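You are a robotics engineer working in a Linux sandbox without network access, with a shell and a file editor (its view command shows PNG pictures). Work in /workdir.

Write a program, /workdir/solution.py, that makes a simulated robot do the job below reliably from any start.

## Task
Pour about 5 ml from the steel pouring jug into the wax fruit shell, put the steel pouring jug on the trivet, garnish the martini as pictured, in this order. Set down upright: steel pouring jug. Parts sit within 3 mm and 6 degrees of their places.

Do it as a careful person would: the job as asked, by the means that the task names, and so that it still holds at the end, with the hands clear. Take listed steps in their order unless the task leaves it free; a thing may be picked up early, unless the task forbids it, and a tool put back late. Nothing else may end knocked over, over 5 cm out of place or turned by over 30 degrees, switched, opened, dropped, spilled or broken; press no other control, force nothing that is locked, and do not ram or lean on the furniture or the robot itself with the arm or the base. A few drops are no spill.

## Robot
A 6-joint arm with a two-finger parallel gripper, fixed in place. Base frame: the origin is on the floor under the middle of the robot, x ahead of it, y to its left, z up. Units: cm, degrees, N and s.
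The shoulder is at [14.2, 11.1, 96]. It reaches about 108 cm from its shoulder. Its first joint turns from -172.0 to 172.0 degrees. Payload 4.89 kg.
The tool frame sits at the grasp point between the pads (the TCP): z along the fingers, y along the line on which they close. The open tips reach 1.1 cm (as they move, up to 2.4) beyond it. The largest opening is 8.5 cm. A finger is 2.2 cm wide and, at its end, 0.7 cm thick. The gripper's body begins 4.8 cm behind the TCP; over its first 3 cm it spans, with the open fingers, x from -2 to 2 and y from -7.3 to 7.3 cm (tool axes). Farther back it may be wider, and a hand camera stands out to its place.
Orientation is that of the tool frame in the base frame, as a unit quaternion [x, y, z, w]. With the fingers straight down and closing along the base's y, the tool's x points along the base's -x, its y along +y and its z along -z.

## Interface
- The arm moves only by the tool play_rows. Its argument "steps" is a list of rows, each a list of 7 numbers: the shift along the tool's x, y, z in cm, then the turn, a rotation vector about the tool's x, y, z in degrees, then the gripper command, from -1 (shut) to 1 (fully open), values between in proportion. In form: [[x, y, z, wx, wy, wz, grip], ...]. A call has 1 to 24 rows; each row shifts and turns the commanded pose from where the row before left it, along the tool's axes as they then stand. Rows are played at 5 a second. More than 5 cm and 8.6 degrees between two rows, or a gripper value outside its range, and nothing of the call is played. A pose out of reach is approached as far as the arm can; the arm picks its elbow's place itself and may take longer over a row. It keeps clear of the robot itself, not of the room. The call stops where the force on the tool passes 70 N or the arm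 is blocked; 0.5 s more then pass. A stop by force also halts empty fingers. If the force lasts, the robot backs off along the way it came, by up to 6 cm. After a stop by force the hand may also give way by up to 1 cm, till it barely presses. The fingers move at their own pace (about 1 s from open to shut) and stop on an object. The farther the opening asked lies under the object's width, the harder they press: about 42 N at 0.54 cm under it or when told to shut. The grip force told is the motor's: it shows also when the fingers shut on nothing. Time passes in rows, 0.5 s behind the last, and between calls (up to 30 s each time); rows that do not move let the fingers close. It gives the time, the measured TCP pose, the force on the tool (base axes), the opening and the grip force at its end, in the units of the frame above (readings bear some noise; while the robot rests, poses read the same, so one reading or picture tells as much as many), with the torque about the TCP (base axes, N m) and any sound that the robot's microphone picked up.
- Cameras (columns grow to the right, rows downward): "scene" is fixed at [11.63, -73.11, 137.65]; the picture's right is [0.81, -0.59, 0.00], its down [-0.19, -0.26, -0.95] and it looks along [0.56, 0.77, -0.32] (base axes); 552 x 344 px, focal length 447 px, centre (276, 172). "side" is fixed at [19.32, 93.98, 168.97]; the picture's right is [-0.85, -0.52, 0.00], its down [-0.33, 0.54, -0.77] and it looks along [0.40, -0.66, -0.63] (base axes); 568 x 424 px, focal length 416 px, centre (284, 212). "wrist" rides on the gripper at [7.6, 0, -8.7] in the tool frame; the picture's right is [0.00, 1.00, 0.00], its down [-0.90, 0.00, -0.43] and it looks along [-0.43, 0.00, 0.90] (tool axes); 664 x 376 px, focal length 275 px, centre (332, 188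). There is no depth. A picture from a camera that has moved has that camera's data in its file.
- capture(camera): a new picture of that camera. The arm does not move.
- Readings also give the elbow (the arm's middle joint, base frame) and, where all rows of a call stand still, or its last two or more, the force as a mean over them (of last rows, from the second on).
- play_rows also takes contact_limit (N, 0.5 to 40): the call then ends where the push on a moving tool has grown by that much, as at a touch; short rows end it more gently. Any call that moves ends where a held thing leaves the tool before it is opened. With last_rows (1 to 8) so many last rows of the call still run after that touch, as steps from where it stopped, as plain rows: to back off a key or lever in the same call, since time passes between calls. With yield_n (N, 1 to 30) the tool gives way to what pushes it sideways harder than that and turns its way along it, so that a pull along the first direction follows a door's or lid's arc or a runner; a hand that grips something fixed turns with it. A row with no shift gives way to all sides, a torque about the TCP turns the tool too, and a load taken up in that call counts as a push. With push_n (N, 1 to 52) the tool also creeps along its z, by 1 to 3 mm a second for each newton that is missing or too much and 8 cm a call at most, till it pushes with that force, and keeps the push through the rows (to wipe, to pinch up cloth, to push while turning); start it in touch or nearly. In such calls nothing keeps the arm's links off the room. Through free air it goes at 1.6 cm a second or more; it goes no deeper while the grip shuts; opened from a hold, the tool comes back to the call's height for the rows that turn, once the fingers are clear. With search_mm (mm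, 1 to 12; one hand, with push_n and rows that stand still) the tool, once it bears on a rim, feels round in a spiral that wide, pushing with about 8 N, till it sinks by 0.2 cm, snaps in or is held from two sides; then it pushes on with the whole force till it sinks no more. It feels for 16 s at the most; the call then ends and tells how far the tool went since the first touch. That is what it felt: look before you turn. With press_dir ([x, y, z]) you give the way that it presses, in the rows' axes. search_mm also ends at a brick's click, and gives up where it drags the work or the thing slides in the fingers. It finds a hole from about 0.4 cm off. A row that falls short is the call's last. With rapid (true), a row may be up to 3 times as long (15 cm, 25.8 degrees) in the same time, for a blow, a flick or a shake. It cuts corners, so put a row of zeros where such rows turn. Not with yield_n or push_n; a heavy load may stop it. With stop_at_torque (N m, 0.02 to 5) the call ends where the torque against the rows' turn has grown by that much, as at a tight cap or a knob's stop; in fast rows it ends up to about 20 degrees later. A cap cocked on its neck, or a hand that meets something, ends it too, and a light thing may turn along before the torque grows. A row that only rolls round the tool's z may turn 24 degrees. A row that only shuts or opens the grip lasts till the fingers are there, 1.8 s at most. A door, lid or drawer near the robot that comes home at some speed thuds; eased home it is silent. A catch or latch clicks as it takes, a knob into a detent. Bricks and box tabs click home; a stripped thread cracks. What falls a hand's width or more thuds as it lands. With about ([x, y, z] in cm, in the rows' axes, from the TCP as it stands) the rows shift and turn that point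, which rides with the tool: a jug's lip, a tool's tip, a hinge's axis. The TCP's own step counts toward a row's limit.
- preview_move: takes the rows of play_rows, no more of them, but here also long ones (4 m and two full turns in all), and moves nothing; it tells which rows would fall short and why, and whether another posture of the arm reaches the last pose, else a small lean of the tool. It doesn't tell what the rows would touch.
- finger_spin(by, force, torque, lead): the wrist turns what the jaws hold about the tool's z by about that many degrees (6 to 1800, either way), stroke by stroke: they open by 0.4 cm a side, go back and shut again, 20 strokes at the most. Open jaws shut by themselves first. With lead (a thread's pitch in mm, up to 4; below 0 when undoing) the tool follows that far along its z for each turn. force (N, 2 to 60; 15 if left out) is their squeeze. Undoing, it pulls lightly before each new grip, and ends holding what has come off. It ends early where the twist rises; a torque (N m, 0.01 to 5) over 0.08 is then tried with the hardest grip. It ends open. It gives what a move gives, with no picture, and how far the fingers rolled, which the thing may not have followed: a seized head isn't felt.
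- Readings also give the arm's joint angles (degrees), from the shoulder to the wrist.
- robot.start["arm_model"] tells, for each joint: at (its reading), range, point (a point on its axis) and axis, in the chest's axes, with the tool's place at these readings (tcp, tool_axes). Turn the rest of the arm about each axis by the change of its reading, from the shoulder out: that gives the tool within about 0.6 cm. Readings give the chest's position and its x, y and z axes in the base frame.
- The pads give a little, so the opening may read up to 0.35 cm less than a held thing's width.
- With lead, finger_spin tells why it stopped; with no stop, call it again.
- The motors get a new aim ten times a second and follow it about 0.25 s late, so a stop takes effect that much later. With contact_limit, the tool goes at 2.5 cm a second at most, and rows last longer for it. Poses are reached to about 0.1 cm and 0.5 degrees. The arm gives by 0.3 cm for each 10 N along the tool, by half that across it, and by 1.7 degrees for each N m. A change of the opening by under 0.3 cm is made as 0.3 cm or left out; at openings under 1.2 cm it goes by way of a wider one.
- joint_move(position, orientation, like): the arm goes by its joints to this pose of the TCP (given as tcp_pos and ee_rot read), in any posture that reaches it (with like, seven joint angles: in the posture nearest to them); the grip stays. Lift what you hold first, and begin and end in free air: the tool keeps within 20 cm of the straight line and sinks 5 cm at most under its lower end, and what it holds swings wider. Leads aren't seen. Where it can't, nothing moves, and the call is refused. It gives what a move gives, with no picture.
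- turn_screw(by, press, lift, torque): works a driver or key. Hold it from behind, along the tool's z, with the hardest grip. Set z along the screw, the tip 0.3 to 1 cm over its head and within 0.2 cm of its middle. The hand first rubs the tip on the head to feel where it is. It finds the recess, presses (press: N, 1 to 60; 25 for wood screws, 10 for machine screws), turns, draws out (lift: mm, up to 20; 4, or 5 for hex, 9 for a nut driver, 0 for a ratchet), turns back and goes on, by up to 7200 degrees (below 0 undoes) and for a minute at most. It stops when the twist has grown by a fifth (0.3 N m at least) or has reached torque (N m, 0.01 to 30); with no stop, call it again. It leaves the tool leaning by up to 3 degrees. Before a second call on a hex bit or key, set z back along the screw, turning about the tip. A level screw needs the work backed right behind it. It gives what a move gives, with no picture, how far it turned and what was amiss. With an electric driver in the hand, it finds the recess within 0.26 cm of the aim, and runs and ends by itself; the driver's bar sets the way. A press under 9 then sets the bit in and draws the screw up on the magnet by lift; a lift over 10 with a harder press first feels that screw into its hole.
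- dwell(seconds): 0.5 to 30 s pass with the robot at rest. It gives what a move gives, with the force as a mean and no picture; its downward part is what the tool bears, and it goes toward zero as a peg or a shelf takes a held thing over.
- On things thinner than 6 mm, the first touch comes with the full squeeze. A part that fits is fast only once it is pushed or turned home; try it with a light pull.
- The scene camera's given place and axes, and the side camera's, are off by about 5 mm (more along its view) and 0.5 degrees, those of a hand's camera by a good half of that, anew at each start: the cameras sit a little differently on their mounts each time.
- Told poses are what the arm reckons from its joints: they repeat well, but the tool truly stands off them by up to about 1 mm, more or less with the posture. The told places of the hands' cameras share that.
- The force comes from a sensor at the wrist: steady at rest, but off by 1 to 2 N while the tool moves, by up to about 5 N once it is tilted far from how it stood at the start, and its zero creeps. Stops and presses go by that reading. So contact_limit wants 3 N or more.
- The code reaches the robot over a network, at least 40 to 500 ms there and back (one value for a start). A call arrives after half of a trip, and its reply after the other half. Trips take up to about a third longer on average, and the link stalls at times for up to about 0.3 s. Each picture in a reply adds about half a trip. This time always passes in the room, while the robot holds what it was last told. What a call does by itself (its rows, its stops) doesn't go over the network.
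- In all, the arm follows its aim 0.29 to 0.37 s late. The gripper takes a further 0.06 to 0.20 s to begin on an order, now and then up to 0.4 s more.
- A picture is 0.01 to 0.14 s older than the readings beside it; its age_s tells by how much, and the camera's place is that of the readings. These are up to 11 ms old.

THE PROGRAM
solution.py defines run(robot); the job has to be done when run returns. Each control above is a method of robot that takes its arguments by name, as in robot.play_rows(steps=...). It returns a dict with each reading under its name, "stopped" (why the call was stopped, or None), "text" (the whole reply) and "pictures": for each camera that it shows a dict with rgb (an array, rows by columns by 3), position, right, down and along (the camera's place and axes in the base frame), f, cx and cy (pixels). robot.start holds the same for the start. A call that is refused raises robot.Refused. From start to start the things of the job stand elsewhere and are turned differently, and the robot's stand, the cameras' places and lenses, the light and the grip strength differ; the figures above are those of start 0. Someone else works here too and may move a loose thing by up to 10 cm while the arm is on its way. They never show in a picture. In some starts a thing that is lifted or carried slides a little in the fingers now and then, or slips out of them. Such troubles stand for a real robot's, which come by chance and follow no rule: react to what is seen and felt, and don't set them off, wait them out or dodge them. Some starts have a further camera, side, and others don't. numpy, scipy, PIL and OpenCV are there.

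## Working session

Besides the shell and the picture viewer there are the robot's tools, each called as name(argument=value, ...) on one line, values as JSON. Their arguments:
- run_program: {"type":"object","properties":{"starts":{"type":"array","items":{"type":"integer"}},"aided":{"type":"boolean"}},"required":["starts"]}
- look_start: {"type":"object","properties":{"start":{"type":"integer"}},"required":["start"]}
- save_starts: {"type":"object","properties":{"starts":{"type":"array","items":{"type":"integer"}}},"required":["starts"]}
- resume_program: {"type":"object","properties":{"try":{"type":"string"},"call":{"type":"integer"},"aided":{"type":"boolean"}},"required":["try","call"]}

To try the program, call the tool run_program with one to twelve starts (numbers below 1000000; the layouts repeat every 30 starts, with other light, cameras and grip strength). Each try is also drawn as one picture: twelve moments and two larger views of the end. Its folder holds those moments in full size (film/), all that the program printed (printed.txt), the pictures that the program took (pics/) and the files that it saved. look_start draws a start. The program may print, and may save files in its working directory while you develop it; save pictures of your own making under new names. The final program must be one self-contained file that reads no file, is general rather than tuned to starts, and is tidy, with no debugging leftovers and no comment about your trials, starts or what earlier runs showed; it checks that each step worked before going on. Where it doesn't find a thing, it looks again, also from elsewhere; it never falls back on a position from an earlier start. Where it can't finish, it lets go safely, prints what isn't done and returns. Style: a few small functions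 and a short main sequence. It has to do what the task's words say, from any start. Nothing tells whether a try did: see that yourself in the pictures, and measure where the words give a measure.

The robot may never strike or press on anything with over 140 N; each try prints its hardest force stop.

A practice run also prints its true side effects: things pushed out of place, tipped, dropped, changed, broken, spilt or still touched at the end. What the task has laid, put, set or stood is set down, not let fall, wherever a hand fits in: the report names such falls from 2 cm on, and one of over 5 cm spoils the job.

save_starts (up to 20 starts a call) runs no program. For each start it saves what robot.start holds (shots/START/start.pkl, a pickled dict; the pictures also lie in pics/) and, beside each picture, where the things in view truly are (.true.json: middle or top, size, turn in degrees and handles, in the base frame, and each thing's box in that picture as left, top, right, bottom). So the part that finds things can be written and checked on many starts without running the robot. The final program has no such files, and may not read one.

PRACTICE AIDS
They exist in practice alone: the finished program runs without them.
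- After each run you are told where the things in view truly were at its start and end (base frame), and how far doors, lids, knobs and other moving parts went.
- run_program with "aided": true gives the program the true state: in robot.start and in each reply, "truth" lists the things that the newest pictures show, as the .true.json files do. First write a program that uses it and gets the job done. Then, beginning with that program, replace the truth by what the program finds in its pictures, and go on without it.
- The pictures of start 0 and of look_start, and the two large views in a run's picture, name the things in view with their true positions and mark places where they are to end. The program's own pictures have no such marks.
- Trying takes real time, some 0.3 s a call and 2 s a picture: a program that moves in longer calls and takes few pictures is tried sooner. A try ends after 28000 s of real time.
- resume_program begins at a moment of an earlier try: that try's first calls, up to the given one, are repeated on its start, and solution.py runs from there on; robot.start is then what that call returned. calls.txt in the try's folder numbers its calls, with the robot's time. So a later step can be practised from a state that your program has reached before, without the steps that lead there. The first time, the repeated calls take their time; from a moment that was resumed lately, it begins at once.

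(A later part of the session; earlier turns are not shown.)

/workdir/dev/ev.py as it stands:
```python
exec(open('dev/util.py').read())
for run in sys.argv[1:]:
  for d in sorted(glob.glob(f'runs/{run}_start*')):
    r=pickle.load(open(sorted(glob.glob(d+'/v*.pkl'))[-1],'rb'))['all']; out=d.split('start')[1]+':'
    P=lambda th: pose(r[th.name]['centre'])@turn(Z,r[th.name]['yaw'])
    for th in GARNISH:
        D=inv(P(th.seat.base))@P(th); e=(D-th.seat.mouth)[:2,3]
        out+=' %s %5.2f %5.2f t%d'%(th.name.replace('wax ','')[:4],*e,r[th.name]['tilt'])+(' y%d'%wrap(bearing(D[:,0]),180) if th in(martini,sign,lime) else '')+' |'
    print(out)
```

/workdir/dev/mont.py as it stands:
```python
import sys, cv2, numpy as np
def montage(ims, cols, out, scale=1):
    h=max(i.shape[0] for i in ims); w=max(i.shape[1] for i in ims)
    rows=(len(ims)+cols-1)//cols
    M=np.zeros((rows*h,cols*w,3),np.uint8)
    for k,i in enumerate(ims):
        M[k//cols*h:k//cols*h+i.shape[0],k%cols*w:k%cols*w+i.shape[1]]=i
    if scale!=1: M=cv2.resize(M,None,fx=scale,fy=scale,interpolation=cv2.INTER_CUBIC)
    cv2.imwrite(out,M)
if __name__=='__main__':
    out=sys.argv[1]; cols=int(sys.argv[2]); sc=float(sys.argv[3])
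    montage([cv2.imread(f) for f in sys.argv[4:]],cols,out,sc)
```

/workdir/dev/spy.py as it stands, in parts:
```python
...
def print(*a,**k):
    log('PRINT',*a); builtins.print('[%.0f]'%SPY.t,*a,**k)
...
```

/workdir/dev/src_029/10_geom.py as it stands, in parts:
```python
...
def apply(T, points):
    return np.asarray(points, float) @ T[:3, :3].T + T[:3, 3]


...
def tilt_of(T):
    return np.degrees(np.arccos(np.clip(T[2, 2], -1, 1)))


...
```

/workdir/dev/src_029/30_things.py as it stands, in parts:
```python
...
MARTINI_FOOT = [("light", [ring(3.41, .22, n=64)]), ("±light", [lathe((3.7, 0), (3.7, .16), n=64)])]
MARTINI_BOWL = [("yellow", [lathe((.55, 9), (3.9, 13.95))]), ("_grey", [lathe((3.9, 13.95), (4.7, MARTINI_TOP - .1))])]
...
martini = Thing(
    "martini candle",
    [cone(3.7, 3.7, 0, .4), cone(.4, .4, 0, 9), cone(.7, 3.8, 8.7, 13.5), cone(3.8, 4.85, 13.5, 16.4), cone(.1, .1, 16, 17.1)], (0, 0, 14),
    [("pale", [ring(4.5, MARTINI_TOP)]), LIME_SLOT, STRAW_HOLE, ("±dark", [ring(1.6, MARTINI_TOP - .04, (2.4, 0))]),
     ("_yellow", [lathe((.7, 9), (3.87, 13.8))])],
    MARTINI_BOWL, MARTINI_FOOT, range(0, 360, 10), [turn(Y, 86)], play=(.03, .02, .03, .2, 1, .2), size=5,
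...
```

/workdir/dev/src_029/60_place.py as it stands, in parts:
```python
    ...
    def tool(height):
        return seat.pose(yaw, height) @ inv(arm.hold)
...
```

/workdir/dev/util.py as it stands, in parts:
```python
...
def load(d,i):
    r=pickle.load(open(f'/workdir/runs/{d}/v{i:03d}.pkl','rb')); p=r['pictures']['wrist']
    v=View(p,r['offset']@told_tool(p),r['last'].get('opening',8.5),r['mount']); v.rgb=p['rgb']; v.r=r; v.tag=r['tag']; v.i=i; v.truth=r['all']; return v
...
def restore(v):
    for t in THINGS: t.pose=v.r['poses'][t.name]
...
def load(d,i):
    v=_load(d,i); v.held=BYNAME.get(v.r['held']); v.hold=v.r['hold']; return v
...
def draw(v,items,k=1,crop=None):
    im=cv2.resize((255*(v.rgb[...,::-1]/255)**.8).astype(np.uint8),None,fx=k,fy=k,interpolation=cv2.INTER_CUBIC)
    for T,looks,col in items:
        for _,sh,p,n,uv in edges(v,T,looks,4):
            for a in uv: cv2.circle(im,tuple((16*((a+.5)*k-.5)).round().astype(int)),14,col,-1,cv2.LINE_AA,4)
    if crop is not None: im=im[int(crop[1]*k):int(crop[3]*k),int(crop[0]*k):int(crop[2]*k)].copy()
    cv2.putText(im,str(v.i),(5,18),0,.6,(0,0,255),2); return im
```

run_program(starts=[44,64,66,72,76,77,79,80,82,83,86,87], aided=true)

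```text
start 44: the program ran to its end; ended at 1265 s after 785 calls; force stops 0; side effects: none; picture: runs/029_start44/film.png
truly, at the start (base frame, cm): steel pouring jug middle [62.1, -17.2, 97.8], turned 61.0 degrees; wax fruit shell middle [61.9, -2.6, 91.1], turned -104.0 degrees; trivet top [81.5, -34.5, 91.8], turned -90.0 degrees; serving board middle [60.2, 19.1, 90.9], turned -66.0 degrees; martini candle middle [71.7, 60.1, 99.9], turned -1.0 degrees; shot glass candle middle [64.6, 41.1, 95.6], turned -14.0 degrees; wax cream swirl middle [59.5, 47.8, 92.4], turned -90.0 degrees; name sign middle [52.8, 42.4, 92.4], turned -90.0 degrees; wax jasmine blossom middle [62.3, 62.9, 91.0], turned 18.0 degrees; wax lime slice middle [54.2, 57.9, 92.4], turned -90.0 degrees; striped wax straw middle [69.8, 40.6, 94.2], turned -90.0 degrees
truly, at the end (base frame, cm): steel pouring jug middle [79.4, -35.0, 99.6], turned 14.0 degrees; wax fruit shell middle [60.0, 23.0, 108.0], turned -68.0 degrees; trivet top [81.5, -34.5, 91.8], turned -90.0 degrees; serving board middle [60.3, 19.3, 90.9], turned -67.0 degrees; martini candle middle [59.1, 25.3, 99.8], turned -67.0 degrees; shot glass candle middle [65.4, 15.0, 95.3], turned -62.0 degrees; wax cream swirl middle [65.4, 15.0, 97.8], turned -119.0 degrees; name sign middle [59.5, 10.7, 92.8], turned 113.0 degrees; wax jasmine blossom middle [56.9, 16.9, 92.6], turned -67.0 degrees; wax lime slice middle [57.2, 27.3, 108.2], turned -68.0 degrees; striped wax straw middle [61.2, 27.5, 109.3], turned -112.0 degrees
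truly, parts that move: kitchen scale tare button slides from 0 (shut) to 2 (open) mm: -0 at the start, -0 to -0 on the way, -0 at the end; hot plate dial turns from 0 (shut) to 240 (open) degrees: 0 at the start, 0 to 0 on the way, 0 at the end; garland stem turns from 0 (shut) to 70 (open) degrees: 0 at the start, 0 to 0 on the way, 0 at the end
[408] the steel pouring jug has slid in the fingers
[681] the steel pouring jug has slipped in the fingers
[1265] Done.

start 64: the program ran to its end; ended at 1104 s after 697 calls; force stops 0; side effects: none; picture: runs/029_start64/film.png
truly, at the start (base frame, cm): steel pouring jug middle [43.7, -19.9, 97.8], turned 19.0 degrees; wax fruit shell middle [47.8, -2.0, 91.1], turned -84.0 degrees; trivet top [66.5, -34.5, 91.8], turned -90.0 degrees; serving board middle [44.9, 17.3, 90.9], turned 22.0 degrees; martini candle middle [53.2, 72.4, 94.2], turned -3.0 degrees; shot glass candle middle [41.1, 30.2, 92.0], turned -4.0 degrees; wax cream swirl middle [47.7, 38.1, 92.4], turned -3.0 degrees; name sign middle [37.3, 42.6, 92.4], turned -92.0 degrees; wax jasmine blossom middle [40.2, 61.6, 91.5], turned -126.0 degrees; wax lime slice middle [39.4, 58.0, 92.4], turned -92.0 degrees; striped wax straw middle [54.3, 40.0, 94.2], turned -92.0 degrees; trivet middle [66.5, -34.5, 90.9], turned -90.0 degrees
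truly, at the end (base frame, cm): steel pouring jug middle [65.4, -36.3, 99.6], turned 60.0 degrees; wax fruit shell middle [41.3, 17.2, 108.0], turned 12.0 degrees; trivet top [66.5, -34.5, 91.8], turned -90.0 degrees; serving board middle [45.0, 17.4, 90.9], turned 22.0 degrees; martini candle middle [38.9, 16.2, 99.8], turned 23.0 degrees; shot glass candle middle [49.5, 22.4, 95.3], turned -93.0 degrees; wax cream swirl middle [49.5, 22.4, 97.8], turned 0.0 degrees; name sign middle [53.5, 16.2, 92.8], turned -158.0 degrees; wax jasmine blossom middle [47.2, 14.1, 92.6], turned 141.0 degrees; wax lime slice middle [37.0, 14.2, 108.2], turned -157.0 degrees; striped wax straw middle [36.7, 18.3, 109.3], turned -86.0 degrees; martini leaflet middle [71.8, 33.0, 103.3], turned -85.0 degrees; garnish board middle [46.1, 48.8, 90.7], turned -92.0 degrees
truly, parts that move: kitchen scale tare button slides from 0 (shut) to 2 (open) mm: -0 at the start, -0 to -0 on the way, -0 at the end; hot plate dial turns from 0 (shut) to 240 (open) degrees: 0 at the start, 0 to 0 on the way, 0 at the end; garland stem turns from 0 (shut) to 70 (open) degrees: 0 at the start, 0 to 0 on the way, 0 at the end
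[771] the arm was held up on its way
[1104] Done.

start 66: the program ran to its end; ended at 773 s after 522 calls; force stops 0; side effects: none; picture: runs/029_start66/film.png
truly, at the start (base frame, cm): steel pouring jug middle [65.5, -14.0, 97.8], turned 92.0 degrees; wax fruit shell middle [61.8, -1.5, 91.1], turned -74.0 degrees; trivet top [81.5, -34.5, 91.8], turned -90.0 degrees; serving board middle [59.2, 16.3, 90.9], turned 147.0 degrees; martini candle middle [67.5, 59.8, 99.9], turned -116.0 degrees; shot glass candle middle [57.2, 39.2, 95.6], turned -159.0 degrees; wax cream swirl middle [47.2, 60.1, 91.7], turned 179.0 degrees; name sign middle [52.3, 43.0, 92.4], turned -90.0 degrees; wax jasmine blossom middle [52.3, 52.0, 92.3], turned -90.0 degrees; wax lime slice middle [53.8, 58.5, 92.4], turned -90.0 degrees; striped wax straw middle [69.3, 41.0, 94.2], turned -90.0 degrees
truly, at the end (base frame, cm): steel pouring jug middle [79.6, -34.8, 99.6], turned 14.0 degrees; wax fruit shell middle [61.5, 13.2, 108.0], turned -78.0 degrees; trivet top [81.5, -34.5, 91.8], turned -90.0 degrees; serving board middle [59.2, 16.2, 90.9], turned 147.0 degrees; martini candle middle [63.5, 11.9, 99.8], turned 148.0 degrees; shot glass candle middle [52.5, 17.0, 95.3], turned 166.0 degrees; wax cream swirl middle [52.6, 17.1, 97.8], turned 64.0 degrees; name sign middle [55.3, 23.8, 92.8], turned -33.0 degrees; wax jasmine blossom middle [60.8, 20.0, 92.6], turned -94.0 degrees; wax lime slice middle [66.2, 11.4, 108.2], turned 147.0 degrees; striped wax straw middle [63.1, 8.9, 109.3], turned -137.0 degrees
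truly, parts that move: kitchen scale tare button slides from 0 (shut) to 2 (open) mm: -0 at the start, -0 to -0 on the way, -0 at the end; hot plate dial turns from 0 (shut) to 240 (open) degrees: 0 at the start, 0 to 0 on the way, 0 at the end
[772] Done.

start 72: the program ran to its end; ended at 961 s after 644 calls; force stops 0; side effects: none; picture: runs/029_start72/film.png
truly, at the start (base frame, cm): steel pouring jug middle [58.1, -5.8, 97.8], turned 67.0 degrees; wax fruit shell middle [52.6, 16.1, 91.1], turned -72.0 degrees; trivet top [76.5, -19.5, 91.8], turned -90.0 degrees; serving board middle [54.7, 37.2, 90.9], turned -2.0 degrees; martini candle middle [60.9, 71.9, 99.9], turned 11.0 degrees; shot glass candle middle [65.4, 59.9, 95.6], turned 102.0 degrees; wax cream swirl middle [48.4, 50.7, 91.7], turned -19.0 degrees; name sign middle [47.5, 57.5, 92.4], turned -90.0 degrees; wax jasmine blossom middle [43.8, 63.9, 91.5], turned -91.0 degrees; wax lime slice middle [49.0, 73.0, 92.4], turned -90.0 degrees; striped wax straw middle [64.5, 55.5, 94.2], turned -90.0 degrees
truly, at the end (base frame, cm): steel pouring jug middle [75.4, -21.4, 99.6], turned 60.0 degrees; wax fruit shell middle [51.3, 38.9, 108.0], turned -3.0 degrees; trivet top [76.5, -19.5, 91.8], turned -90.0 degrees; serving board middle [54.8, 37.4, 90.9], turned -3.0 degrees; martini candle middle [48.8, 39.0, 99.8], turned -1.0 degrees; shot glass candle middle [60.9, 40.1, 95.3], turned 84.0 degrees; wax cream swirl middle [61.0, 40.0, 97.8], turned -120.0 degrees; name sign middle [62.0, 32.8, 92.8], turned 177.0 degrees; wax jasmine blossom middle [55.3, 33.4, 92.6], turned -3.0 degrees; wax lime slice middle [46.3, 38.0, 108.2], turned 178.0 degrees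; striped wax straw middle [47.6, 41.8, 109.3], turned -107.0 degrees
truly, parts that move: hot plate dial turns from 0 (shut) to 240 (open) degrees: 0 at the start, 0 to 0 on the way, 0 at the end; kitchen scale tare button slides from 0 (shut) to 2 (open) mm: -0 at the start, -0 to -0 on the way, -0 at the end; garland stem turns from 0 (shut) to 70 (open) degrees: 0 at the start, 0 to 0 on the way, 0 at the end
[367] the arm was held up on its way
[961] Done.

start 76: the program ran to its end; ended at 814 s after 505 calls; force stops 0; side effects: none; picture: runs/029_start76/film.png
truly, at the start (base frame, cm): steel pouring jug middle [56.3, -15.4, 97.8], turned 90.0 degrees; wax fruit shell middle [63.6, 3.3, 91.1], turned -86.0 degrees; trivet top [81.5, -34.5, 91.8], turned -90.0 degrees; serving board middle [64.7, 20.3, 90.9], turned -99.0 degrees; martini candle middle [62.6, 59.5, 99.9], turned 118.0 degrees; shot glass candle middle [56.3, 43.6, 95.6], turned 119.0 degrees; wax cream swirl middle [48.0, 49.2, 92.4], turned -21.0 degrees; name sign middle [49.5, 42.5, 92.4], turned -91.0 degrees; wax jasmine blossom middle [52.2, 36.8, 91.5], turned -66.0 degrees; wax lime slice middle [51.3, 58.0, 92.4], turned -91.0 degrees; striped wax straw middle [66.4, 40.2, 94.2], turned -91.0 degrees
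truly, at the end (base frame, cm): steel pouring jug middle [79.5, -34.8, 99.6], turned 13.0 degrees; wax fruit shell middle [66.3, 24.0, 108.0], turned -101.0 degrees; trivet top [81.5, -34.5, 91.8], turned -90.0 degrees; serving board middle [64.7, 20.4, 90.9], turned -99.0 degrees; martini candle middle [66.8, 26.3, 99.8], turned -101.0 degrees; shot glass candle middle [66.7, 14.1, 95.3], turned 80.0 degrees; wax cream swirl middle [66.8, 14.1, 97.8], turned -29.0 degrees; name sign middle [59.4, 13.7, 92.8], turned -99.0 degrees; wax jasmine blossom middle [60.6, 20.3, 92.6], turned -99.0 degrees; wax lime slice middle [66.3, 28.9, 108.2], turned -101.0 degrees; striped wax straw middle [69.7, 26.9, 109.3], turned -87.0 degrees
truly, parts that move: kitchen scale tare button slides from 0 (shut) to 2 (open) mm: -0 at the start, -0 to -0 on the way, -0 at the end; hot plate dial turns from 0 (shut) to 240 (open) degrees: 0 at the start, 0 to 0 on the way, 0 at the end; garland stem turns from 0 (shut) to 70 (open) degrees: 0 at the start, 0 to 0 on the way, 0 at the end; garland stem turns from 0 (shut) to 70 (open) degrees: 0.2 at the start, 0.2 to 0.2 on the way, 0.2 at the end; garland stem turns from 0 (shut) to 70 (open) degrees: 0 at the start, 0 to 0 on the way, 0 at the end
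[814] Done.

start 77: the program ran to its end; ended at 1031 s after 558 calls; force stops 0; side effects: none; picture: runs/029_start77/film.png
truly, at the start (base frame, cm): steel pouring jug middle [53.0, -4.7, 97.8], turned -15.0 degrees; wax fruit shell middle [47.6, 13.2, 91.1], turned -79.0 degrees; trivet top [71.5, -24.5, 91.8], turned -90.0 degrees; serving board middle [48.9, 32.9, 90.9], turned -10.0 degrees; martini candle middle [45.6, 80.1, 94.2], turned -126.0 degrees; shot glass candle middle [48.5, 49.6, 95.6], turned -112.0 degrees; wax cream swirl middle [37.1, 48.1, 91.8], turned 38.0 degrees; name sign middle [41.8, 51.6, 92.4], turned -93.0 degrees; wax jasmine blossom middle [42.3, 60.6, 92.3], turned -93.0 degrees; wax lime slice middle [44.1, 67.0, 92.4], turned -93.0 degrees; striped wax straw middle [58.7, 48.7, 94.2], turned -93.0 degrees
truly, at the end (base frame, cm): steel pouring jug middle [70.3, -26.2, 99.6], turned 60.0 degrees; wax fruit shell middle [45.7, 34.7, 108.0], turned -11.0 degrees; trivet top [71.5, -24.5, 91.8], turned -90.0 degrees; serving board middle [48.9, 32.9, 90.9], turned -10.0 degrees; martini candle middle [43.3, 35.1, 99.8], turned -9.0 degrees; shot glass candle middle [55.3, 34.8, 95.3], turned -137.0 degrees; wax cream swirl middle [55.4, 34.7, 97.8], turned 0.0 degrees; name sign middle [55.6, 27.5, 92.8], turned 170.0 degrees; wax jasmine blossom middle [49.0, 28.8, 92.6], turned -129.0 degrees; wax lime slice middle [40.7, 34.6, 108.2], turned 170.0 degrees; striped wax straw middle [42.6, 38.1, 109.3], turned -102.0 degrees; martini leaflet middle [77.3, 34.6, 103.3], turned -93.0 degrees
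truly, parts that move: hot plate dial turns from 0 (shut) to 240 (open) degrees: 0 at the start, 0 to 0 on the way, 0 at the end; kitchen scale tare button slides from 0 (shut) to 2 (open) mm: -0 at the start, -0 to -0 on the way, -0 at the end; garland stem turns from 0 (shut) to 70 (open) degrees: 0 at the start, 0 to 0 on the way, 0 at the end
[1031] Done.

start 79: the program ran to its end; ended at 925 s after 593 calls; force stops 0; side effects: none; picture: runs/029_start79/film.png
truly, at the start (base frame, cm): steel pouring jug middle [58.2, -7.5, 97.8], turned -166.0 degrees; wax fruit shell middle [55.1, 7.9, 91.1], turned -71.0 degrees; trivet top [76.5, -29.5, 91.8], turned -90.0 degrees; serving board middle [52.5, 25.3, 90.9], turned 173.0 degrees; martini candle middle [61.0, 55.3, 99.9], turned -81.0 degrees; shot glass candle middle [54.2, 44.3, 95.6], turned 45.0 degrees; wax cream swirl middle [50.6, 59.9, 92.4], turned 176.0 degrees; name sign middle [45.3, 48.4, 92.4], turned -93.0 degrees; wax jasmine blossom middle [45.7, 57.4, 92.3], turned -93.0 degrees; wax lime slice middle [47.6, 63.8, 92.4], turned -93.0 degrees; striped wax straw middle [62.2, 45.6, 94.2], turned -93.0 degrees; waxy teaspoon middle [77.1, 2.5, 90.7], turned -1.0 degrees; trivet middle [76.5, -29.5, 90.9], turned -90.0 degrees
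truly, at the end (base frame, cm): steel pouring jug middle [74.9, -30.9, 99.6], turned 44.0 degrees; wax fruit shell middle [56.0, 23.6, 108.0], turned -35.0 degrees; trivet top [76.5, -29.5, 91.8], turned -90.0 degrees; serving board middle [52.6, 25.3, 90.9], turned 173.0 degrees; martini candle middle [58.4, 23.3, 99.8], turned 173.0 degrees; shot glass candle middle [46.2, 23.0, 95.3], turned 47.0 degrees; wax cream swirl middle [46.3, 23.1, 97.8], turned 127.0 degrees; name sign middle [45.6, 30.4, 92.8], turned -8.0 degrees; wax jasmine blossom middle [52.3, 29.4, 92.6], turned 172.0 degrees; wax lime slice middle [61.0, 24.1, 108.2], turned 173.0 degrees; striped wax straw middle [59.3, 20.3, 109.3], turned -130.0 degrees
truly, parts that move: kitchen scale tare button slides from 0 (shut) to 2 (open) mm: -0 at the start, -0 to -0 on the way, -0 at the end; hot plate dial turns from 0 (shut) to 240 (open) degrees: 0 at the start, 0 to 0 on the way, 0 at the end; garland stem turns from 0 (shut) to 70 (open) degrees: 0 at the start, 0 to 0.6 on the way, 0.5 at the end
[427] the shot glass candle did not come up
[660] the name sign did not come up
[802] the arm was held up on its way
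[925] Done.

start 80: the program ran to its end; ended at 958 s after 528 calls; force stops 0; side effects: none; picture: runs/029_start80/film.png
truly, at the start (base frame, cm): steel pouring jug middle [57.3, -8.6, 97.8], turned 73.0 degrees; wax fruit shell middle [64.4, 5.3, 91.1], turned -96.0 degrees; trivet top [81.5, -29.5, 91.8], turned -90.0 degrees; serving board middle [58.7, 24.1, 90.9], turned -23.0 degrees; martini candle middle [53.6, 72.2, 94.2], turned 173.0 degrees; shot glass candle middle [67.1, 47.4, 95.6], turned -153.0 degrees; wax cream swirl middle [60.4, 47.5, 92.4], turned 19.0 degrees; name sign middle [52.3, 42.8, 92.4], turned -82.0 degrees; wax jasmine blossom middle [51.0, 51.8, 92.3], turned -82.0 degrees; wax lime slice middle [51.6, 58.4, 92.4], turned -82.0 degrees; striped wax straw middle [69.4, 43.2, 94.2], turned -82.0 degrees
truly, at the end (base frame, cm): steel pouring jug middle [79.6, -30.4, 99.6], turned 29.0 degrees; wax fruit shell middle [55.7, 26.3, 108.0], turned -12.0 degrees; trivet top [81.5, -29.5, 91.8], turned -90.0 degrees; serving board middle [58.7, 24.0, 90.9], turned -22.0 degrees; martini candle middle [53.5, 27.4, 99.8], turned -23.0 degrees; shot glass candle middle [65.4, 24.5, 95.3], turned -146.0 degrees; wax cream swirl middle [65.3, 24.5, 97.8], turned 14.0 degrees; name sign middle [64.1, 17.2, 92.8], turned 157.0 degrees; wax jasmine blossom middle [57.9, 19.9, 92.6], turned -143.0 degrees; wax lime slice middle [50.8, 27.5, 108.2], turned 156.0 degrees; striped wax straw middle [53.5, 30.4, 109.3], turned -75.0 degrees
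truly, parts that move: kitchen scale tare button slides from 0 (shut) to 2 (open) mm: -0 at the start, -0 to -0 on the way, -0 at the end; hot plate dial turns from 0 (shut) to 240 (open) degrees: 0 at the start, 0 to 0 on the way, 0 at the end; garland stem turns from 0 (shut) to 70 (open) degrees: 0 at the start, 0 to 0 on the way, 0 at the end; garland stem turns from 0 (shut) to 70 (open) degrees: 0.6 at the start, 0.6 to 0.6 on the way, 0.6 at the end; garland stem turns from 0 (shut) to 70 (open) degrees: 0 at the start, 0 to 0 on the way, 0 at the end
[958] Done.

start 82: the program ran to its end; ended at 847 s after 505 calls; force stops 0; side effects: none; picture: runs/029_start82/film.png
truly, at the start (base frame, cm): steel pouring jug middle [65.1, -4.1, 97.8], turned 155.0 degrees; wax fruit shell middle [58.8, 10.0, 91.1], turned -104.0 degrees; trivet top [81.5, -24.5, 91.8], turned -90.0 degrees; serving board middle [58.9, 27.9, 90.9], turned -139.0 degrees; martini candle middle [64.0, 63.3, 99.9], turned -175.0 degrees; shot glass candle middle [59.7, 50.6, 95.6], turned 125.0 degrees; wax cream swirl middle [54.3, 59.2, 92.4], turned 132.0 degrees; name sign middle [52.7, 49.6, 92.4], turned -92.0 degrees; wax jasmine blossom middle [46.3, 58.8, 91.0], turned -79.0 degrees; wax lime slice middle [54.7, 65.0, 92.4], turned -92.0 degrees; striped wax straw middle [69.6, 47.0, 94.2], turned -92.0 degrees
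truly, at the end (base frame, cm): steel pouring jug middle [80.0, -26.0, 99.6], turned 45.0 degrees; wax fruit shell middle [62.3, 29.6, 108.0], turned -144.0 degrees; trivet top [81.5, -24.5, 91.8], turned -90.0 degrees; serving board middle [58.9, 28.0, 90.9], turned -139.0 degrees; martini candle middle [64.2, 31.1, 99.8], turned -140.0 degrees; shot glass candle middle [56.4, 21.8, 95.3], turned 76.0 degrees; wax cream swirl middle [56.4, 21.8, 97.8], turned 135.0 degrees; name sign middle [50.6, 26.1, 92.8], turned -138.0 degrees; wax jasmine blossom middle [55.8, 30.4, 92.6], turned 42.0 degrees; wax lime slice middle [65.5, 33.5, 108.2], turned -141.0 degrees; striped wax straw middle [67.0, 29.7, 109.3], turned -137.0 degrees
truly, parts that move: kitchen scale tare button slides from 0 (shut) to 2 (open) mm: -0 at the start, -0 to -0 on the way, -0 at the end; hot plate dial turns from 0 (shut) to 240 (open) degrees: 0 at the start, 0 to 0 on the way, 0 at the end
[847] Done.

start 83: the program ran to its end; ended at 947 s after 587 calls; force stops 0; side effects: none; picture: runs/029_start83/film.png
truly, at the start (base frame, cm): steel pouring jug middle [46.3, -5.2, 97.8], turned 142.0 degrees; wax fruit shell middle [48.7, 10.2, 91.1], turned -132.0 degrees; trivet top [71.5, -24.5, 91.8], turned -90.0 degrees; serving board middle [47.5, 35.4, 90.9], turned 168.0 degrees; martini candle middle [54.4, 70.3, 99.9], turned -13.0 degrees; shot glass candle middle [48.4, 50.8, 95.6], turned -116.0 degrees; wax cream swirl middle [38.3, 65.0, 91.8], turned 166.0 degrees; name sign middle [42.9, 53.4, 92.4], turned -90.0 degrees; wax jasmine blossom middle [37.2, 58.9, 91.0], turned -106.0 degrees; wax lime slice middle [44.3, 68.9, 92.4],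 turned -90.0 degrees; striped wax straw middle [59.9, 51.5, 94.2], turned -90.0 degrees
truly, at the end (base frame, cm): steel pouring jug middle [69.8, -25.9, 99.6], turned 45.0 degrees; wax fruit shell middle [50.8, 33.5, 108.0], turned -86.0 degrees; serving board middle [47.6, 35.4, 90.9], turned 168.0 degrees; martini candle middle [53.2, 32.9, 99.8], turned 169.0 degrees; shot glass candle middle [41.1, 33.7, 95.3], turned -128.0 degrees; wax cream swirl middle [41.1, 33.7, 97.8], turned 151.0 degrees; name sign middle [41.1, 41.1, 92.8], turned -12.0 degrees; wax jasmine blossom middle [47.6, 39.5, 92.6], turned -12.0 degrees; wax lime slice middle [55.9, 33.3, 108.2], turned 168.0 degrees; striped wax straw middle [53.8, 29.9, 109.3], turned -115.0 degrees; martini leaflet middle [77.0, 36.8, 103.3], turned -88.0 degrees
truly, parts that move: hot plate dial turns from 0 (shut) to 240 (open) degrees: 0 at the start, 0 to 0 on the way, 0 at the end; kitchen scale tare button slides from 0 (shut) to 2 (open) mm: -0 at the start, -0 to -0 on the way, -0 at the end
[947] Done.

start 86: the program ran to its end; ended at 980 s after 602 calls; force stops 0; side effects: none; picture: runs/029_start86/film.png
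truly, at the start (base frame, cm): steel pouring jug middle [57.5, -8.7, 97.8], turned -12.0 degrees; wax fruit shell middle [54.7, 5.5, 91.1], turned -95.0 degrees; trivet top [76.5, -29.5, 91.8], turned -90.0 degrees; serving board middle [55.0, 22.8, 90.9], turned -75.0 degrees; martini candle middle [60.5, 63.6, 99.9], turned 73.0 degrees; shot glass candle middle [65.2, 35.7, 92.0], turned -179.0 degrees; wax cream swirl middle [50.5, 40.6, 91.7], turned -119.0 degrees; name sign middle [47.5, 47.5, 92.4], turned -90.0 degrees; wax jasmine blossom middle [41.7, 63.8, 91.0], turned 70.0 degrees; wax lime slice middle [49.0, 63.0, 92.4], turned -90.0 degrees; striped wax straw middle [64.5, 45.5, 94.2], turned -90.0 degrees
truly, at the end (base frame, cm): steel pouring jug middle [75.0, -31.0, 99.6], turned 44.0 degrees; wax fruit shell middle [55.1, 26.3, 108.0], turned -79.0 degrees; trivet top [76.5, -29.5, 91.8], turned -90.0 degrees; serving board middle [55.0, 22.7, 90.9], turned -75.0 degrees; martini candle middle [54.6, 28.7, 99.8], turned -76.0 degrees; shot glass candle middle [59.5, 17.7, 95.3], turned -141.0 degrees; wax cream swirl middle [59.4, 17.7, 97.8], turned 165.0 degrees; name sign middle [53.0, 14.3, 92.8], turned -75.0 degrees; wax jasmine blossom middle [51.3, 20.8, 92.6], turned -75.0 degrees; wax lime slice middle [53.0, 30.9, 108.2], turned -78.0 degrees; striped wax straw middle [57.0, 30.5, 109.3], turned -92.0 degrees
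truly, parts that move: kitchen scale tare button slides from 0 (shut) to 2 (open) mm: -0 at the start, -0 to -0 on the way, -0 at the end; hot plate dial turns from 0 (shut) to 240 (open) degrees: 0 at the start, 0 to 0 on the way, 0 at the end; garland stem turns from 0 (shut) to 70 (open) degrees: 0.6 at the start, 0.6 to 0.6 on the way, 0.6 at the end
[980] Done.

start 87: the program ran to its end; ended at 1001 s after 512 calls; force stops 0; side effects: none; picture: runs/029_start87/film.png
truly, at the start (base frame, cm): steel pouring jug middle [69.5, -8.5, 97.8], turned -161.0 degrees; wax fruit shell middle [64.4, 4.1, 91.1], turned -79.0 degrees; trivet top [81.5, -29.5, 91.8], turned -90.0 degrees; serving board middle [64.7, 21.8, 90.9], turned 98.0 degrees; martini candle middle [67.2, 77.0, 94.2], turned 178.0 degrees; shot glass candle middle [52.3, 57.3, 95.6], turned 88.0 degrees; wax cream swirl middle [66.1, 52.5, 92.4], turned 45.0 degrees; name sign middle [52.5, 47.5, 92.4], turned -90.0 degrees; wax jasmine blossom middle [46.9, 47.2, 91.0], turned 23.0 degrees; wax lime slice middle [54.0, 63.0, 92.4], turned -90.0 degrees; striped wax straw middle [69.5, 45.5, 94.2], turned -90.0 degrees
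truly, at the end (base frame, cm): steel pouring jug middle [79.6, -30.5, 99.6], turned 29.0 degrees; wax fruit shell middle [64.4, 4.1, 91.1], turned -79.0 degrees; trivet top [81.5, -29.5, 91.8], turned -90.0 degrees; serving board middle [64.7, 21.8, 90.9], turned 98.0 degrees; martini candle middle [76.6, 7.3, 95.1], turned -10.0 degrees; shot glass candle middle [52.3, 57.3, 95.6], turned 88.0 degrees; wax cream swirl middle [66.1, 52.5, 92.4], turned 45.0 degrees; name sign middle [52.5, 47.5, 92.4], turned -90.0 degrees; wax jasmine blossom middle [46.9, 47.2, 91.0], turned 23.0 degrees; wax lime slice middle [54.0, 63.0, 92.4], turned -90.0 degrees; striped wax straw middle [69.5, 45.5, 94.2], turned -90.0 degrees
truly, parts that move: kitchen scale tare button slides from 0 (shut) to 2 (open) mm: -0 at the start, -0 to -0 on the way, -0 at the end; garland stem turns from 0 (shut) to 70 (open) degrees: 0 at the start, 0 to 0.6 on the way, 0 at the end; hot plate dial turns from 0 (shut) to 240 (open) degrees: 0 at the start, 0 to 0 on the way, 0 at the end; thermometer needle turns from -45 (shut) to 225 (open) degrees: 0 at the start, 0 to 0 on the way, 0 at the end; garland stem turns from 0 (shut) to 70 (open) degrees: 0 at the start, 0 to 0 on the way, 0 at the end; garland stem turns from 0 (shut) to 70 (open) degrees: -0.1 at the start, -0.1 to -0.1 on the way, -0.1 at the end; garland stem turns from 0 (shut) to 70 (open) degrees: 0.2 at the start, 0.2 to 0.2 on the way, 0.2 at the end; garland stem turns from 0 (shut) to 70 (open) degrees: 0 at the start, 0 to 0 on the way, 0 at the end
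[571] the martini candle does not go in
[802] the martini candle was not found
[992] the martini candle was not found
[1000] Not done: placing the martini candle, placing the shot glass candle, placing the wax cream swirl, placing the wax jasmine blossom, placing the name sign, placing the striped wax straw, placing the wax lime slice, placing the wax fruit shell
```

```bash
cd /workdir; python dev/ev.py 029 2>&1 | cut -c1-260; for d in runs/029_start*; do echo $d nods $(grep " nod " $d/log.txt | awk '{if($6>0.3 && !f){f=$5} ; l=$5; v=$6; n++} END {print n, f, l, v}') $(grep -E "STOP" $d/log.txt | cut -c1-150 | head -4 | tr '\n' ';'); done; awk '$1>=395 && $1<=640' runs/029_start87/log.txt | cut -c1-190
```

```text
44: mart  0.01  0.04 t0 y0 | shot -0.05  0.01 t0 | crea  0.00  0.00 t0 | jasm  0.06 -0.04 t0 | name  0.09  0.09 t0 y0 | stri -0.00 -0.01 t0 | lime -0.08  0.03 t0 y-1 | frui  0.07 -0.07 t0 |
64: mart -0.11 -0.03 t0 y1 | shot  0.05 -0.05 t0 | crea  0.00  0.00 t0 | jasm -0.02  0.15 t6 | name -0.08 -0.11 t0 y0 | stri -0.00 -0.01 t0 | lime -0.03 -0.10 t0 y0 | frui  0.20 -0.02 t1 |
66: mart  0.05  0.06 t0 y1 | shot  0.05 -0.02 t0 | crea -0.07 -0.12 t0 | jasm -0.09 -0.03 t0 | name -0.10 -0.06 t0 y0 | stri -0.05 -0.04 t0 | lime -0.05 -0.01 t0 y-1 | frui -0.02 -0.04 t0 |
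72: mart -0.08  0.08 t0 y2 | shot -0.05  0.02 t0 | crea -0.09 -0.11 t0 | jasm -0.11  0.06 t5 | name -0.08 -0.03 t0 y0 | stri -0.05 -0.02 t0 | lime  0.02 -0.04 t0 y-1 | frui  0.10 -0.06 t0 |
76: mart -0.16 -0.05 t0 y-2 | shot -0.09 -0.04 t0 | crea  0.02 -0.10 t0 | jasm -0.08 -0.00 t0 | name -0.06  0.00 t0 y0 | stri  0.06 -0.07 t0 | lime  0.04  0.01 t0 y0 | frui -0.05 -0.05 t1 |
77: mart  0.10 -0.01 t0 y1 | shot -0.03 -0.02 t0 | crea -0.00  0.14 t0 | jasm -0.01  0.01 t0 | name  0.03  0.04 t0 y0 | stri  0.04  0.05 t0 | lime  0.01  0.10 t0 y-1 | frui  0.03 -0.02 t1 |
79: mart -0.00  0.08 t0 y0 | shot  0.07  0.06 t0 | crea  0.14 -0.00 t0 | jasm -0.02 -0.00 t2 | name  0.06 -0.02 t0 y-1 | stri -0.06  0.07 t0 | lime  0.02 -0.11 t22 y0 | frui  0.02 -0.01 t0 |
80: mart -0.10  0.00 t0 y-1 | shot  0.02 -0.03 t0 | crea  0.08 -0.06 t0 | jasm -0.03 -0.07 t0 | name  0.04 -0.09 t0 y-1 | stri  0.03 -0.04 t0 | lime -0.02  0.04 t0 y-1 | frui  0.05 -0.15 t1 |
82: mart -0.03 -0.06 t0 y0 | shot -0.05  0.04 t0 | crea  0.00  0.00 t0 | jasm -0.05  0.18 t3 | name  0.00  0.18 t0 y1 | stri -0.05  0.07 t0 | lime -0.04 -0.00 t0 y-1 | frui  0.02 -0.07 t0 |
83: mart  0.00  0.08 t0 y0 | shot  0.00  0.01 t0 | crea  0.00  0.00 t0 | jasm  0.03  0.02 t0 | name  0.03 -0.03 t0 y0 | stri  0.04  0.03 t0 | lime -0.07  0.09 t0 y0 | frui  0.07 -0.13 t0 |
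86: mart  0.10 -0.03 t0 y-1 | shot -0.01  0.05 t0 | crea  0.08 -0.06 t0 | jasm  0.06 -0.04 t0 | name  0.09  0.08 t0 y0 | stri  0.03 -0.04 t0 | lime -0.02 -0.02 t0 y-1 | frui  0.05 -0.10 t0 |
87: mart -10.02 -10.97 t80 y72 | shot 30.88  4.34 t0 | crea -4.32 -13.96 t0 | jasm 26.81 18.12 t65 | name 19.64 12.69 t0 y-8 | stri -12.43 33.59 t0 | lime -29.43 51.93 t0 y-80 | frui -13.86 -5.27 t0 |
runs/029_start44 nods 99 86.20 92.74 4.97
runs/029_start64 nods 24 84.80 85.22 4.97 771 v162 c459 STOP stopped in row 7: the held thing left the tool; the commanded pose is now the measured one None 0.00 20.30;
runs/029_start66 nods 18 82.20 82.88 4.86
runs/029_start72 nods 15 81.80 82.12 4.74 367 v84 c203 STOP stopped in row 22: the held thing left the tool; the commanded pose is now the measured one None 2.74 0.10;
runs/029_start76 nods 21 83.80 84.21 4.63
runs/029_start77 nods 21 83.20 83.71 4.97
runs/029_start79 nods 21 82.40 83.34 5.20 427 v94 c242 STOP stopped in row 4: the held thing left the tool; the commanded pose is now the measured one None 3.64 0.10; 660 v149 c402 STOP stopped in row 5: the held thing left the tool; the commanded pose is now the measured one None 0.00 24.70; 802 v183 c501 STOP stopped in row 6: the held thing left the tool; the commanded pose is now the measured one None 0.00 26.30;
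runs/029_start80 nods 19 83.60 83.88 4.97
runs/029_start82 nods 21 83.80 84.15 4.86
runs/029_start83 nods 42 87.60 90.89 5.31
runs/029_start86 nods 20 84.00 84.26 4.97
runs/029_start87 nods 19 83.00 83.46 4.86
 401 v83 c198 inspect martini candle 0.57 [ 0.04  0.02 -0.13] 87.92
 401 v83 c198 plan martini candle 13.84 [   0.62    0.62   -6.16   90.63   37.54 -108.01] [ 0.76 60.  ]
 409 v85 c203 refit martini candle 0.32 [-0.32  0.28  0.04  0.43  0.55  0.  ] 2
 414 v85 c205 gripped martini candle [-0.01  0.02  0.02  0.24  0.15 -0.01] 0.77 41.80 [ 1.1  0.1 -1.6]
 416 v85 c206 lifted 0.77 42.20 [ 1.5 -0.2 -3.9]
 430 v88 c214 refit serving board 0.69 [ 0.11 -0.15  0.   -0.   -0.   -0.  ] 2
 434 v88 c216 sounded martini candle 0.08
 436 v88 c217 heel 1.45 0.99
 438 v88 c218 steered [ 0.08 -0.05 -0.05]
 439 v88 c219 steered [-0.    0.06 -0.03]
 439 v88 c219 note hover [ 0.06  0.02 -0.03] 0.1 [0. 0. 0.] -
 442 v88 c220 note dip [-0.06 -0.02  0.18] 0.3 [1.5 0.3 6.1] -
 442 v88 c220 lowered martini candle [0. 0.] left 9.00
 447 v90 c225 refit serving board 0.71 [ 0.    0.01  0.    0.   -0.   -0.  ] 2
 452 v90 c227 sounded martini candle 0.00
 453 v90 c228 heel 1.45 0.99
 456 v90 c229 steered [-0.03  0.01 -0.02]
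 456 v90 c230 steered [ 0.06 -0.05  0.03]
 456 v90 c230 note hover [-0.07  0.03  0.03] 0.3 [0. 0. 0.] -
 459 v90 c231 note dip [0.04 0.03 0.18] 0.4 [-1.1  0.5  2.9] S
 459 v90 c231 lowered martini candle [0. 0.] left 9.00
 464 v92 c236 refit serving board 0.71 [-0.   -0.01  0.    0.   -0.   -0.  ] 2
 469 v92 c238 sounded martini candle -0.01
 470 v92 c239 heel 1.45 0.99
 473 v92 c240 steered [0.04 0.02 0.01]
 474 v92 c241 steered [-0.03 -0.06 -0.01]
 474 v92 c241 note hover [-0.04 -0.05 -0.01] 0.4 [0. 0. 0.] -
 476 v92 c242 note dip [-0.06  0.04  0.18] 0.4 [-1.7 -1.8  4.8] -
 476 v92 c242 lowered martini candle [0.   0.11] left 9.00
 482 v94 c247 refit serving board 0.73 [-0. -0.  0.  0. -0. -0.] 2
 487 v94 c249 sounded martini candle -0.01
 488 v94 c250 heel 1.45 0.99
 490 v94 c251 steered [-0.02  0.01  0.  ]
 491 v94 c252 steered [-0.02  0.02 -0.02]
 491 v94 c252 note hover [ 0.03 -0.01 -0.02] 0.4 [0. 0. 0.] -
 494 v94 c253 note dip [-0.08 -0.01  0.22] 0.6 [0.6 0.7 3.2] S
 494 v94 c253 lowered martini candle [-0.   -0.11] left 9.00
 499 v96 c258 refit serving board 0.72 [-0.02 -0.    0.   -0.   -0.   -0.  ] 2
 504 v96 c260 sounded martini candle 0.02
 505 v96 c261 heel 1.45 0.99
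 508 v96 c262 steered [ 0.04  0.02 -0.02]
 509 v96 c263 steered [-0.03 -0.06  0.02]
 509 v96 c263 note hover [-0.05 -0.05  0.02] 0.3 [0. 0. 0.] -
 511 v96 c264 note dip [-0.07  0.01  0.16] 0.4 [-0.1  0.6  3.1] S
 511 v96 c264 lowered martini candle [0.   0.22] left 9.00
 517 v98 c269 refit serving board 0.69 [-0.02  0.01  0.   -0.   -0.   -0.  ] 2
 522 v98 c271 sounded martini candle 0.02
 523 v98 c272 heel 1.45 0.99
 525 v98 c273 steered [-0.    0.05  0.03]
 526 v98 c274 steered [-0.07 -0.05 -0.04]
 526 v98 c274 note hover [-0.01 -0.08 -0.04] 0.2 [0. 0. 0.] -
 529 v98 c275 note dip [-0.06 -0.03  0.12] 0.7 [-0.8  0.5  5.7] -
 531 v98 c276 note push [-0.01  0.06  0.12] 0.6 [ 0.6 -0.2  2.6] S
 534 v98 c277 note right [ 0.01 -0.    0.16] 0.5 [0.6 1.1 9.2] -
 536 v98 c278 lowered martini candle [-0.   -0.22] left 0.37 [ 0.01 -0.05] [0.2 2.2 1.5]
 541 v100 c283 refit serving board 0.70 [ 0.05 -0.    0.   -0.   -0.   -0.  ] 2
 546 v100 c285 sounded martini candle -0.03
 547 v100 c286 heel 1.45 0.99
 549 v100 c287 steered [ 0.   -0.04 -0.01]
 550 v100 c288 steered [ 0.02 -0.05  0.02]
 550 v100 c288 note hover [-0.05  0.    0.02] 0.2 [0. 0. 0.] -
 553 v100 c289 note dip [0.   0.03 0.17] 0.4 [0.1 0.4 5.7] -
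 553 v100 c289 lowered martini candle [0.   0.33] left 9.00
 558 v102 c294 refit serving board 0.71 [-0.03  0.01  0.    0.   -0.   -0.  ] 2
 563 v102 c296 sounded martini candle 0.02
 564 v102 c297 heel 1.45 0.99
 566 v102 c298 steered [ 0.   -0.03 -0.  ]
 567 v102 c299 steered [ 0.01 -0.02 -0.01]
 567 v102 c299 note hover [-0.03  0.   -0.01] 0.2 [0. 0. 0.] -
 570 v102 c300 note dip [-0.02 -0.02  0.15] 0.5 [-1.2 -0.2  6.7] -
 570 v102 c300 lowered martini candle [-0.   -0.33] left 9.00
 571 v102 c301 PRINT the martini candle does not go in
 619 v106 c311 inspect martini candle 0.08 [ 1.47  0.64 -0.4 ] 0.00
 628 v109 c317 sweep martini candle [ 0.24 73.84 12.42 95.12] [ 0.18 76.68 20.55 95.84]
 640 v112 c323 sweep martini candle [  0.19  64.8   20.56 105.8 ] [ 0.13 65.45  4.26 95.51]
```

View /workdir/runs/029_start87/film.png

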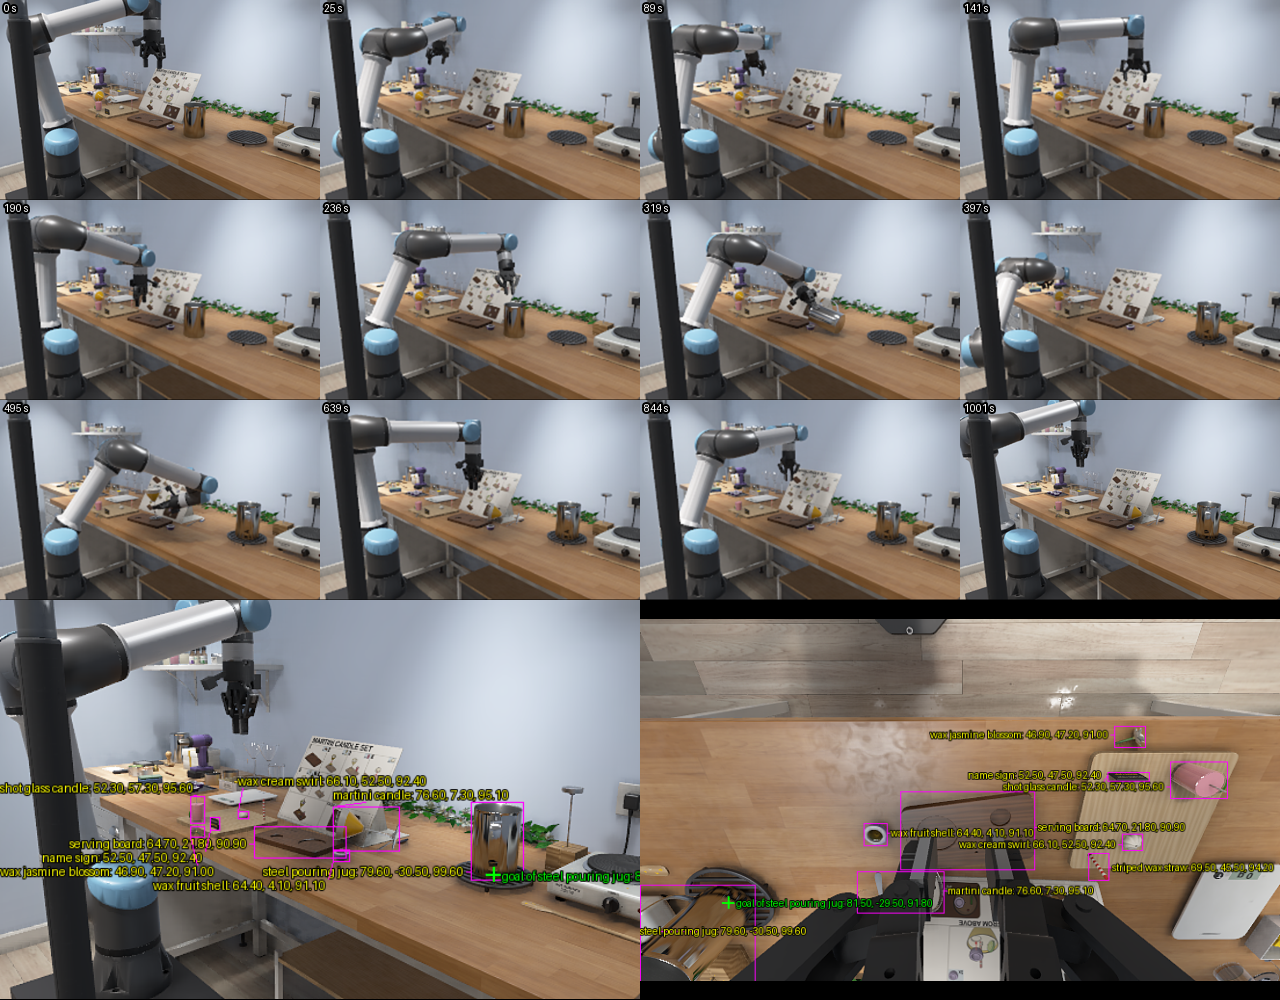

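```bash
cd /workdir && cat > dev/t25.py <<'EOF'
from util import *
d='029_start87'; ims=[]
for i in (85,86,88,90,102,103,104,105):
    v=load(d,i); restore(v); t=v.truth[martini.name]
    T=v.tool@v.hold if v.held else martini.pose
    print(i,v.tag[-40:],t['centre'],t['yaw'],t.get('tilt'),t.get('foot_top_z'),'model',apply(T,(0,0,8.55)),'%.1f'%tilt_of(T), 'tool',v.tool[:3,3], v.tool[:3,2], v.tool[:3,0])
    if i in (85,86,88,104): ims.append(draw(v,[(T,MARTINI_BOWL+MARTINI_FOOT,(0,255,0))]))
cv2.imwrite('dev/o.png',np.vstack([np.hstack(ims[:2]),np.hstack(ims[2:])]))
EOF
python dev/t25.py; sed -n 298,312p runs/029_start87/calls.txt; grep -h "seated wax jasmine" runs/029_start*/log.txt runs/028_start*/log.txt | cut -c1-100; grep -h "plan martini" runs/02[3589]_start*/log.txt | awk '$7>2.5' | cut -c1-140
```

```text
85 assemble/transfer/pick/views_on_arrival [67.2, 77.0, 94.2] 178.0 86 [86.9, 101.6] model [67.208 76.882 94.295] 87.9 tool [62.084 75.349 99.314] [ 0.7   -0.142 -0.7  ] [ 0.114  0.99  -0.087]
86 assemble/transfer/pick [67.3, 77.0, 96.7] 179.0 87 [89.5, 103.9] model [66.982 76.946 96.948] 88.4 tool [66.374 74.524 97.491] [ 0.696 -0.152 -0.702] [ 0.121  0.988 -0.094]
88 transfer/insert/line_up/views_on_arrival [64.2, 16.1, 102.8] -152.0 2 [94.1, 111.6] model [ 64.431  15.649 102.775] 0.0 tool [ 64.775  14.863 100.368] [-0.383  0.908 -0.17 ] [-0.07   0.155  0.985]
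90 transfer/insert/line_up/views_on_arrival [64.4, 16.2, 102.9] -152.0 2 [94.2, 111.7] model [ 64.572  15.818 102.806] 0.0 tool [ 64.908  15.03  100.474] [-0.383  0.908 -0.169] [-0.067  0.156  0.986]
102 transfer/insert/line_up/views_on_arrival [64.3, 16.3, 102.9] -149.0 3 [94.1, 111.7] model [ 64.538  15.868 102.762] 0.0 tool [ 64.875  15.08  100.421] [-0.385  0.907 -0.17 ] [-0.067  0.156  0.985]
103 put_back [63.7, 16.8, 102.1] -148.0 6 [93.0, 111.2] model [ 63.898  16.442 102.042] 8.7 tool [64.365 15.333 99.88 ] [-0.361  0.876 -0.319] [-0.125  0.294  0.948]
104 assemble/locate/inspect [76.6, 7.3, 95.1] -10.0 80 [88.1, 102.1] model [ 63.81   16.367 100.663] 8.0 tool [ 64.977  26.515 115.688] [ 0.001 -0.004 -1.   ] [-1.     0.005 -0.001]
105 assemble/locate/inspect [76.6, 7.3, 95.1] -10.0 80 [88.1, 102.1] model [ 63.81   16.367 100.663] 8.0 tool [ 69.415  17.252 118.845] [ 0.002 -0.003 -1.   ] [-1.    -0.004 -0.002]
298 566.4 s play_rows
299 567.4 s play_rows
300 569.8 s play_rows
301 571.2 s play_rows
302 571.3 s capture
303 606.1 s play_rows
304 607.5 s play_rows
305 609.5 s play_rows
306 614.4 s play_rows
307 614.5 s capture
308 616.8 s play_rows
309 617.0 s capture
310 618.5 s play_rows
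311 618.6 s capture
312 622.6 s play_rows
1004 v245 c594 seated wax jasmine blossom [ 0.16  0.07 -0.01] 4.38 7.36
1043 v256 c626 seated wax jasmine blossom [-0.01  0.03 -0.  ] 0.24 0.33
 740 v155 c440 seated wax jasmine blossom [ 0.03  0.25 -0.01] 3.99 -0.57
 563 v136 c365 seated wax jasmine blossom [-0.02  0.02 -0.  ] 0.62 -0.26
 689 v160 c433 seated wax jasmine blossom [-0.04  0.25 -0.01] 4.40 2.78
 762 v179 c493 seated wax jasmine blossom [-0.18  0.12 -0.01] 3.56 -1.08
 582 v127 c340 seated wax jasmine blossom [ 0.  0. -0.] 1.32 -1.16
 782 v145 c399 seated wax jasmine blossom [-0.05  0.08 -0.  ] 1.03 -0.26
 596 v133 c356 seated wax jasmine blossom [-0.16  0.04 -0.01] 4.46 5.16
 637 v143 c386 seated wax jasmine blossom [-0.01 -0.12 -0.  ] 0.78 1.59
 694 v134 c367 seated wax jasmine blossom [-0.08 -0.02 -0.  ] 3.39 -0.66
 637 v130 c354 seated wax jasmine blossom [-0.1  0.2 -0. ] 2.77 2.02
 746 v168 c431 seated wax jasmine blossom [-0.02  0.01 -0.  ] 1.33 0.83
 741 v159 c429 seated wax jasmine blossom [-0.03  0.05 -0.  ] 0.57 0.82
 930 v139 c372 seated wax jasmine blossom [-0.27  0.13 -0.  ] 2.99 0.91
 928 v138 c385 seated wax jasmine blossom [-0.05  0.03 -0.  ] 2.31 0.97
 929 v158 c417 seated wax jasmine blossom [ 0.04 -0.02 -0.  ] 0.55 2.28
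 369 v81 c185 plan martini candle 8.57 [  0.72   0.42  -6.34  17.78 -66.36  26.36] [  0.76 315.  ]
 446 v97 c217 plan martini candle 13.07 [   0.63    0.63   -6.    100.84   41.77 -100.84] [  0.76 345.  ]
 344 v69 c149 plan martini candle 4.88 [  0.72   0.42  -6.34  17.78 -66.36  26.36] [0.76 0.  ]
1231 v255 c713 plan martini candle 8.58 [  0.72   0.42  -6.34  17.78 -66.36  26.36] [  0.76 315.  ]
 394 v93 c229 plan martini candle 8.57 [  0.72   0.42  -6.34  17.78 -66.36  26.36] [  0.76 315.  ]
 455 v90 c220 plan martini candle 4.28 [  0.68   0.4   -6.42  16.22 -60.52  26.99] [0.76 0.  ]
 376 v77 c185 plan martini candle 3.70 [  0.68   0.4   -6.42  16.22 -60.52  26.99] [0.76 0.  ]
 401 v83 c198 plan martini candle 13.84 [   0.62    0.62   -6.16   90.63   37.54 -108.01] [ 0.76 60.  ]
```

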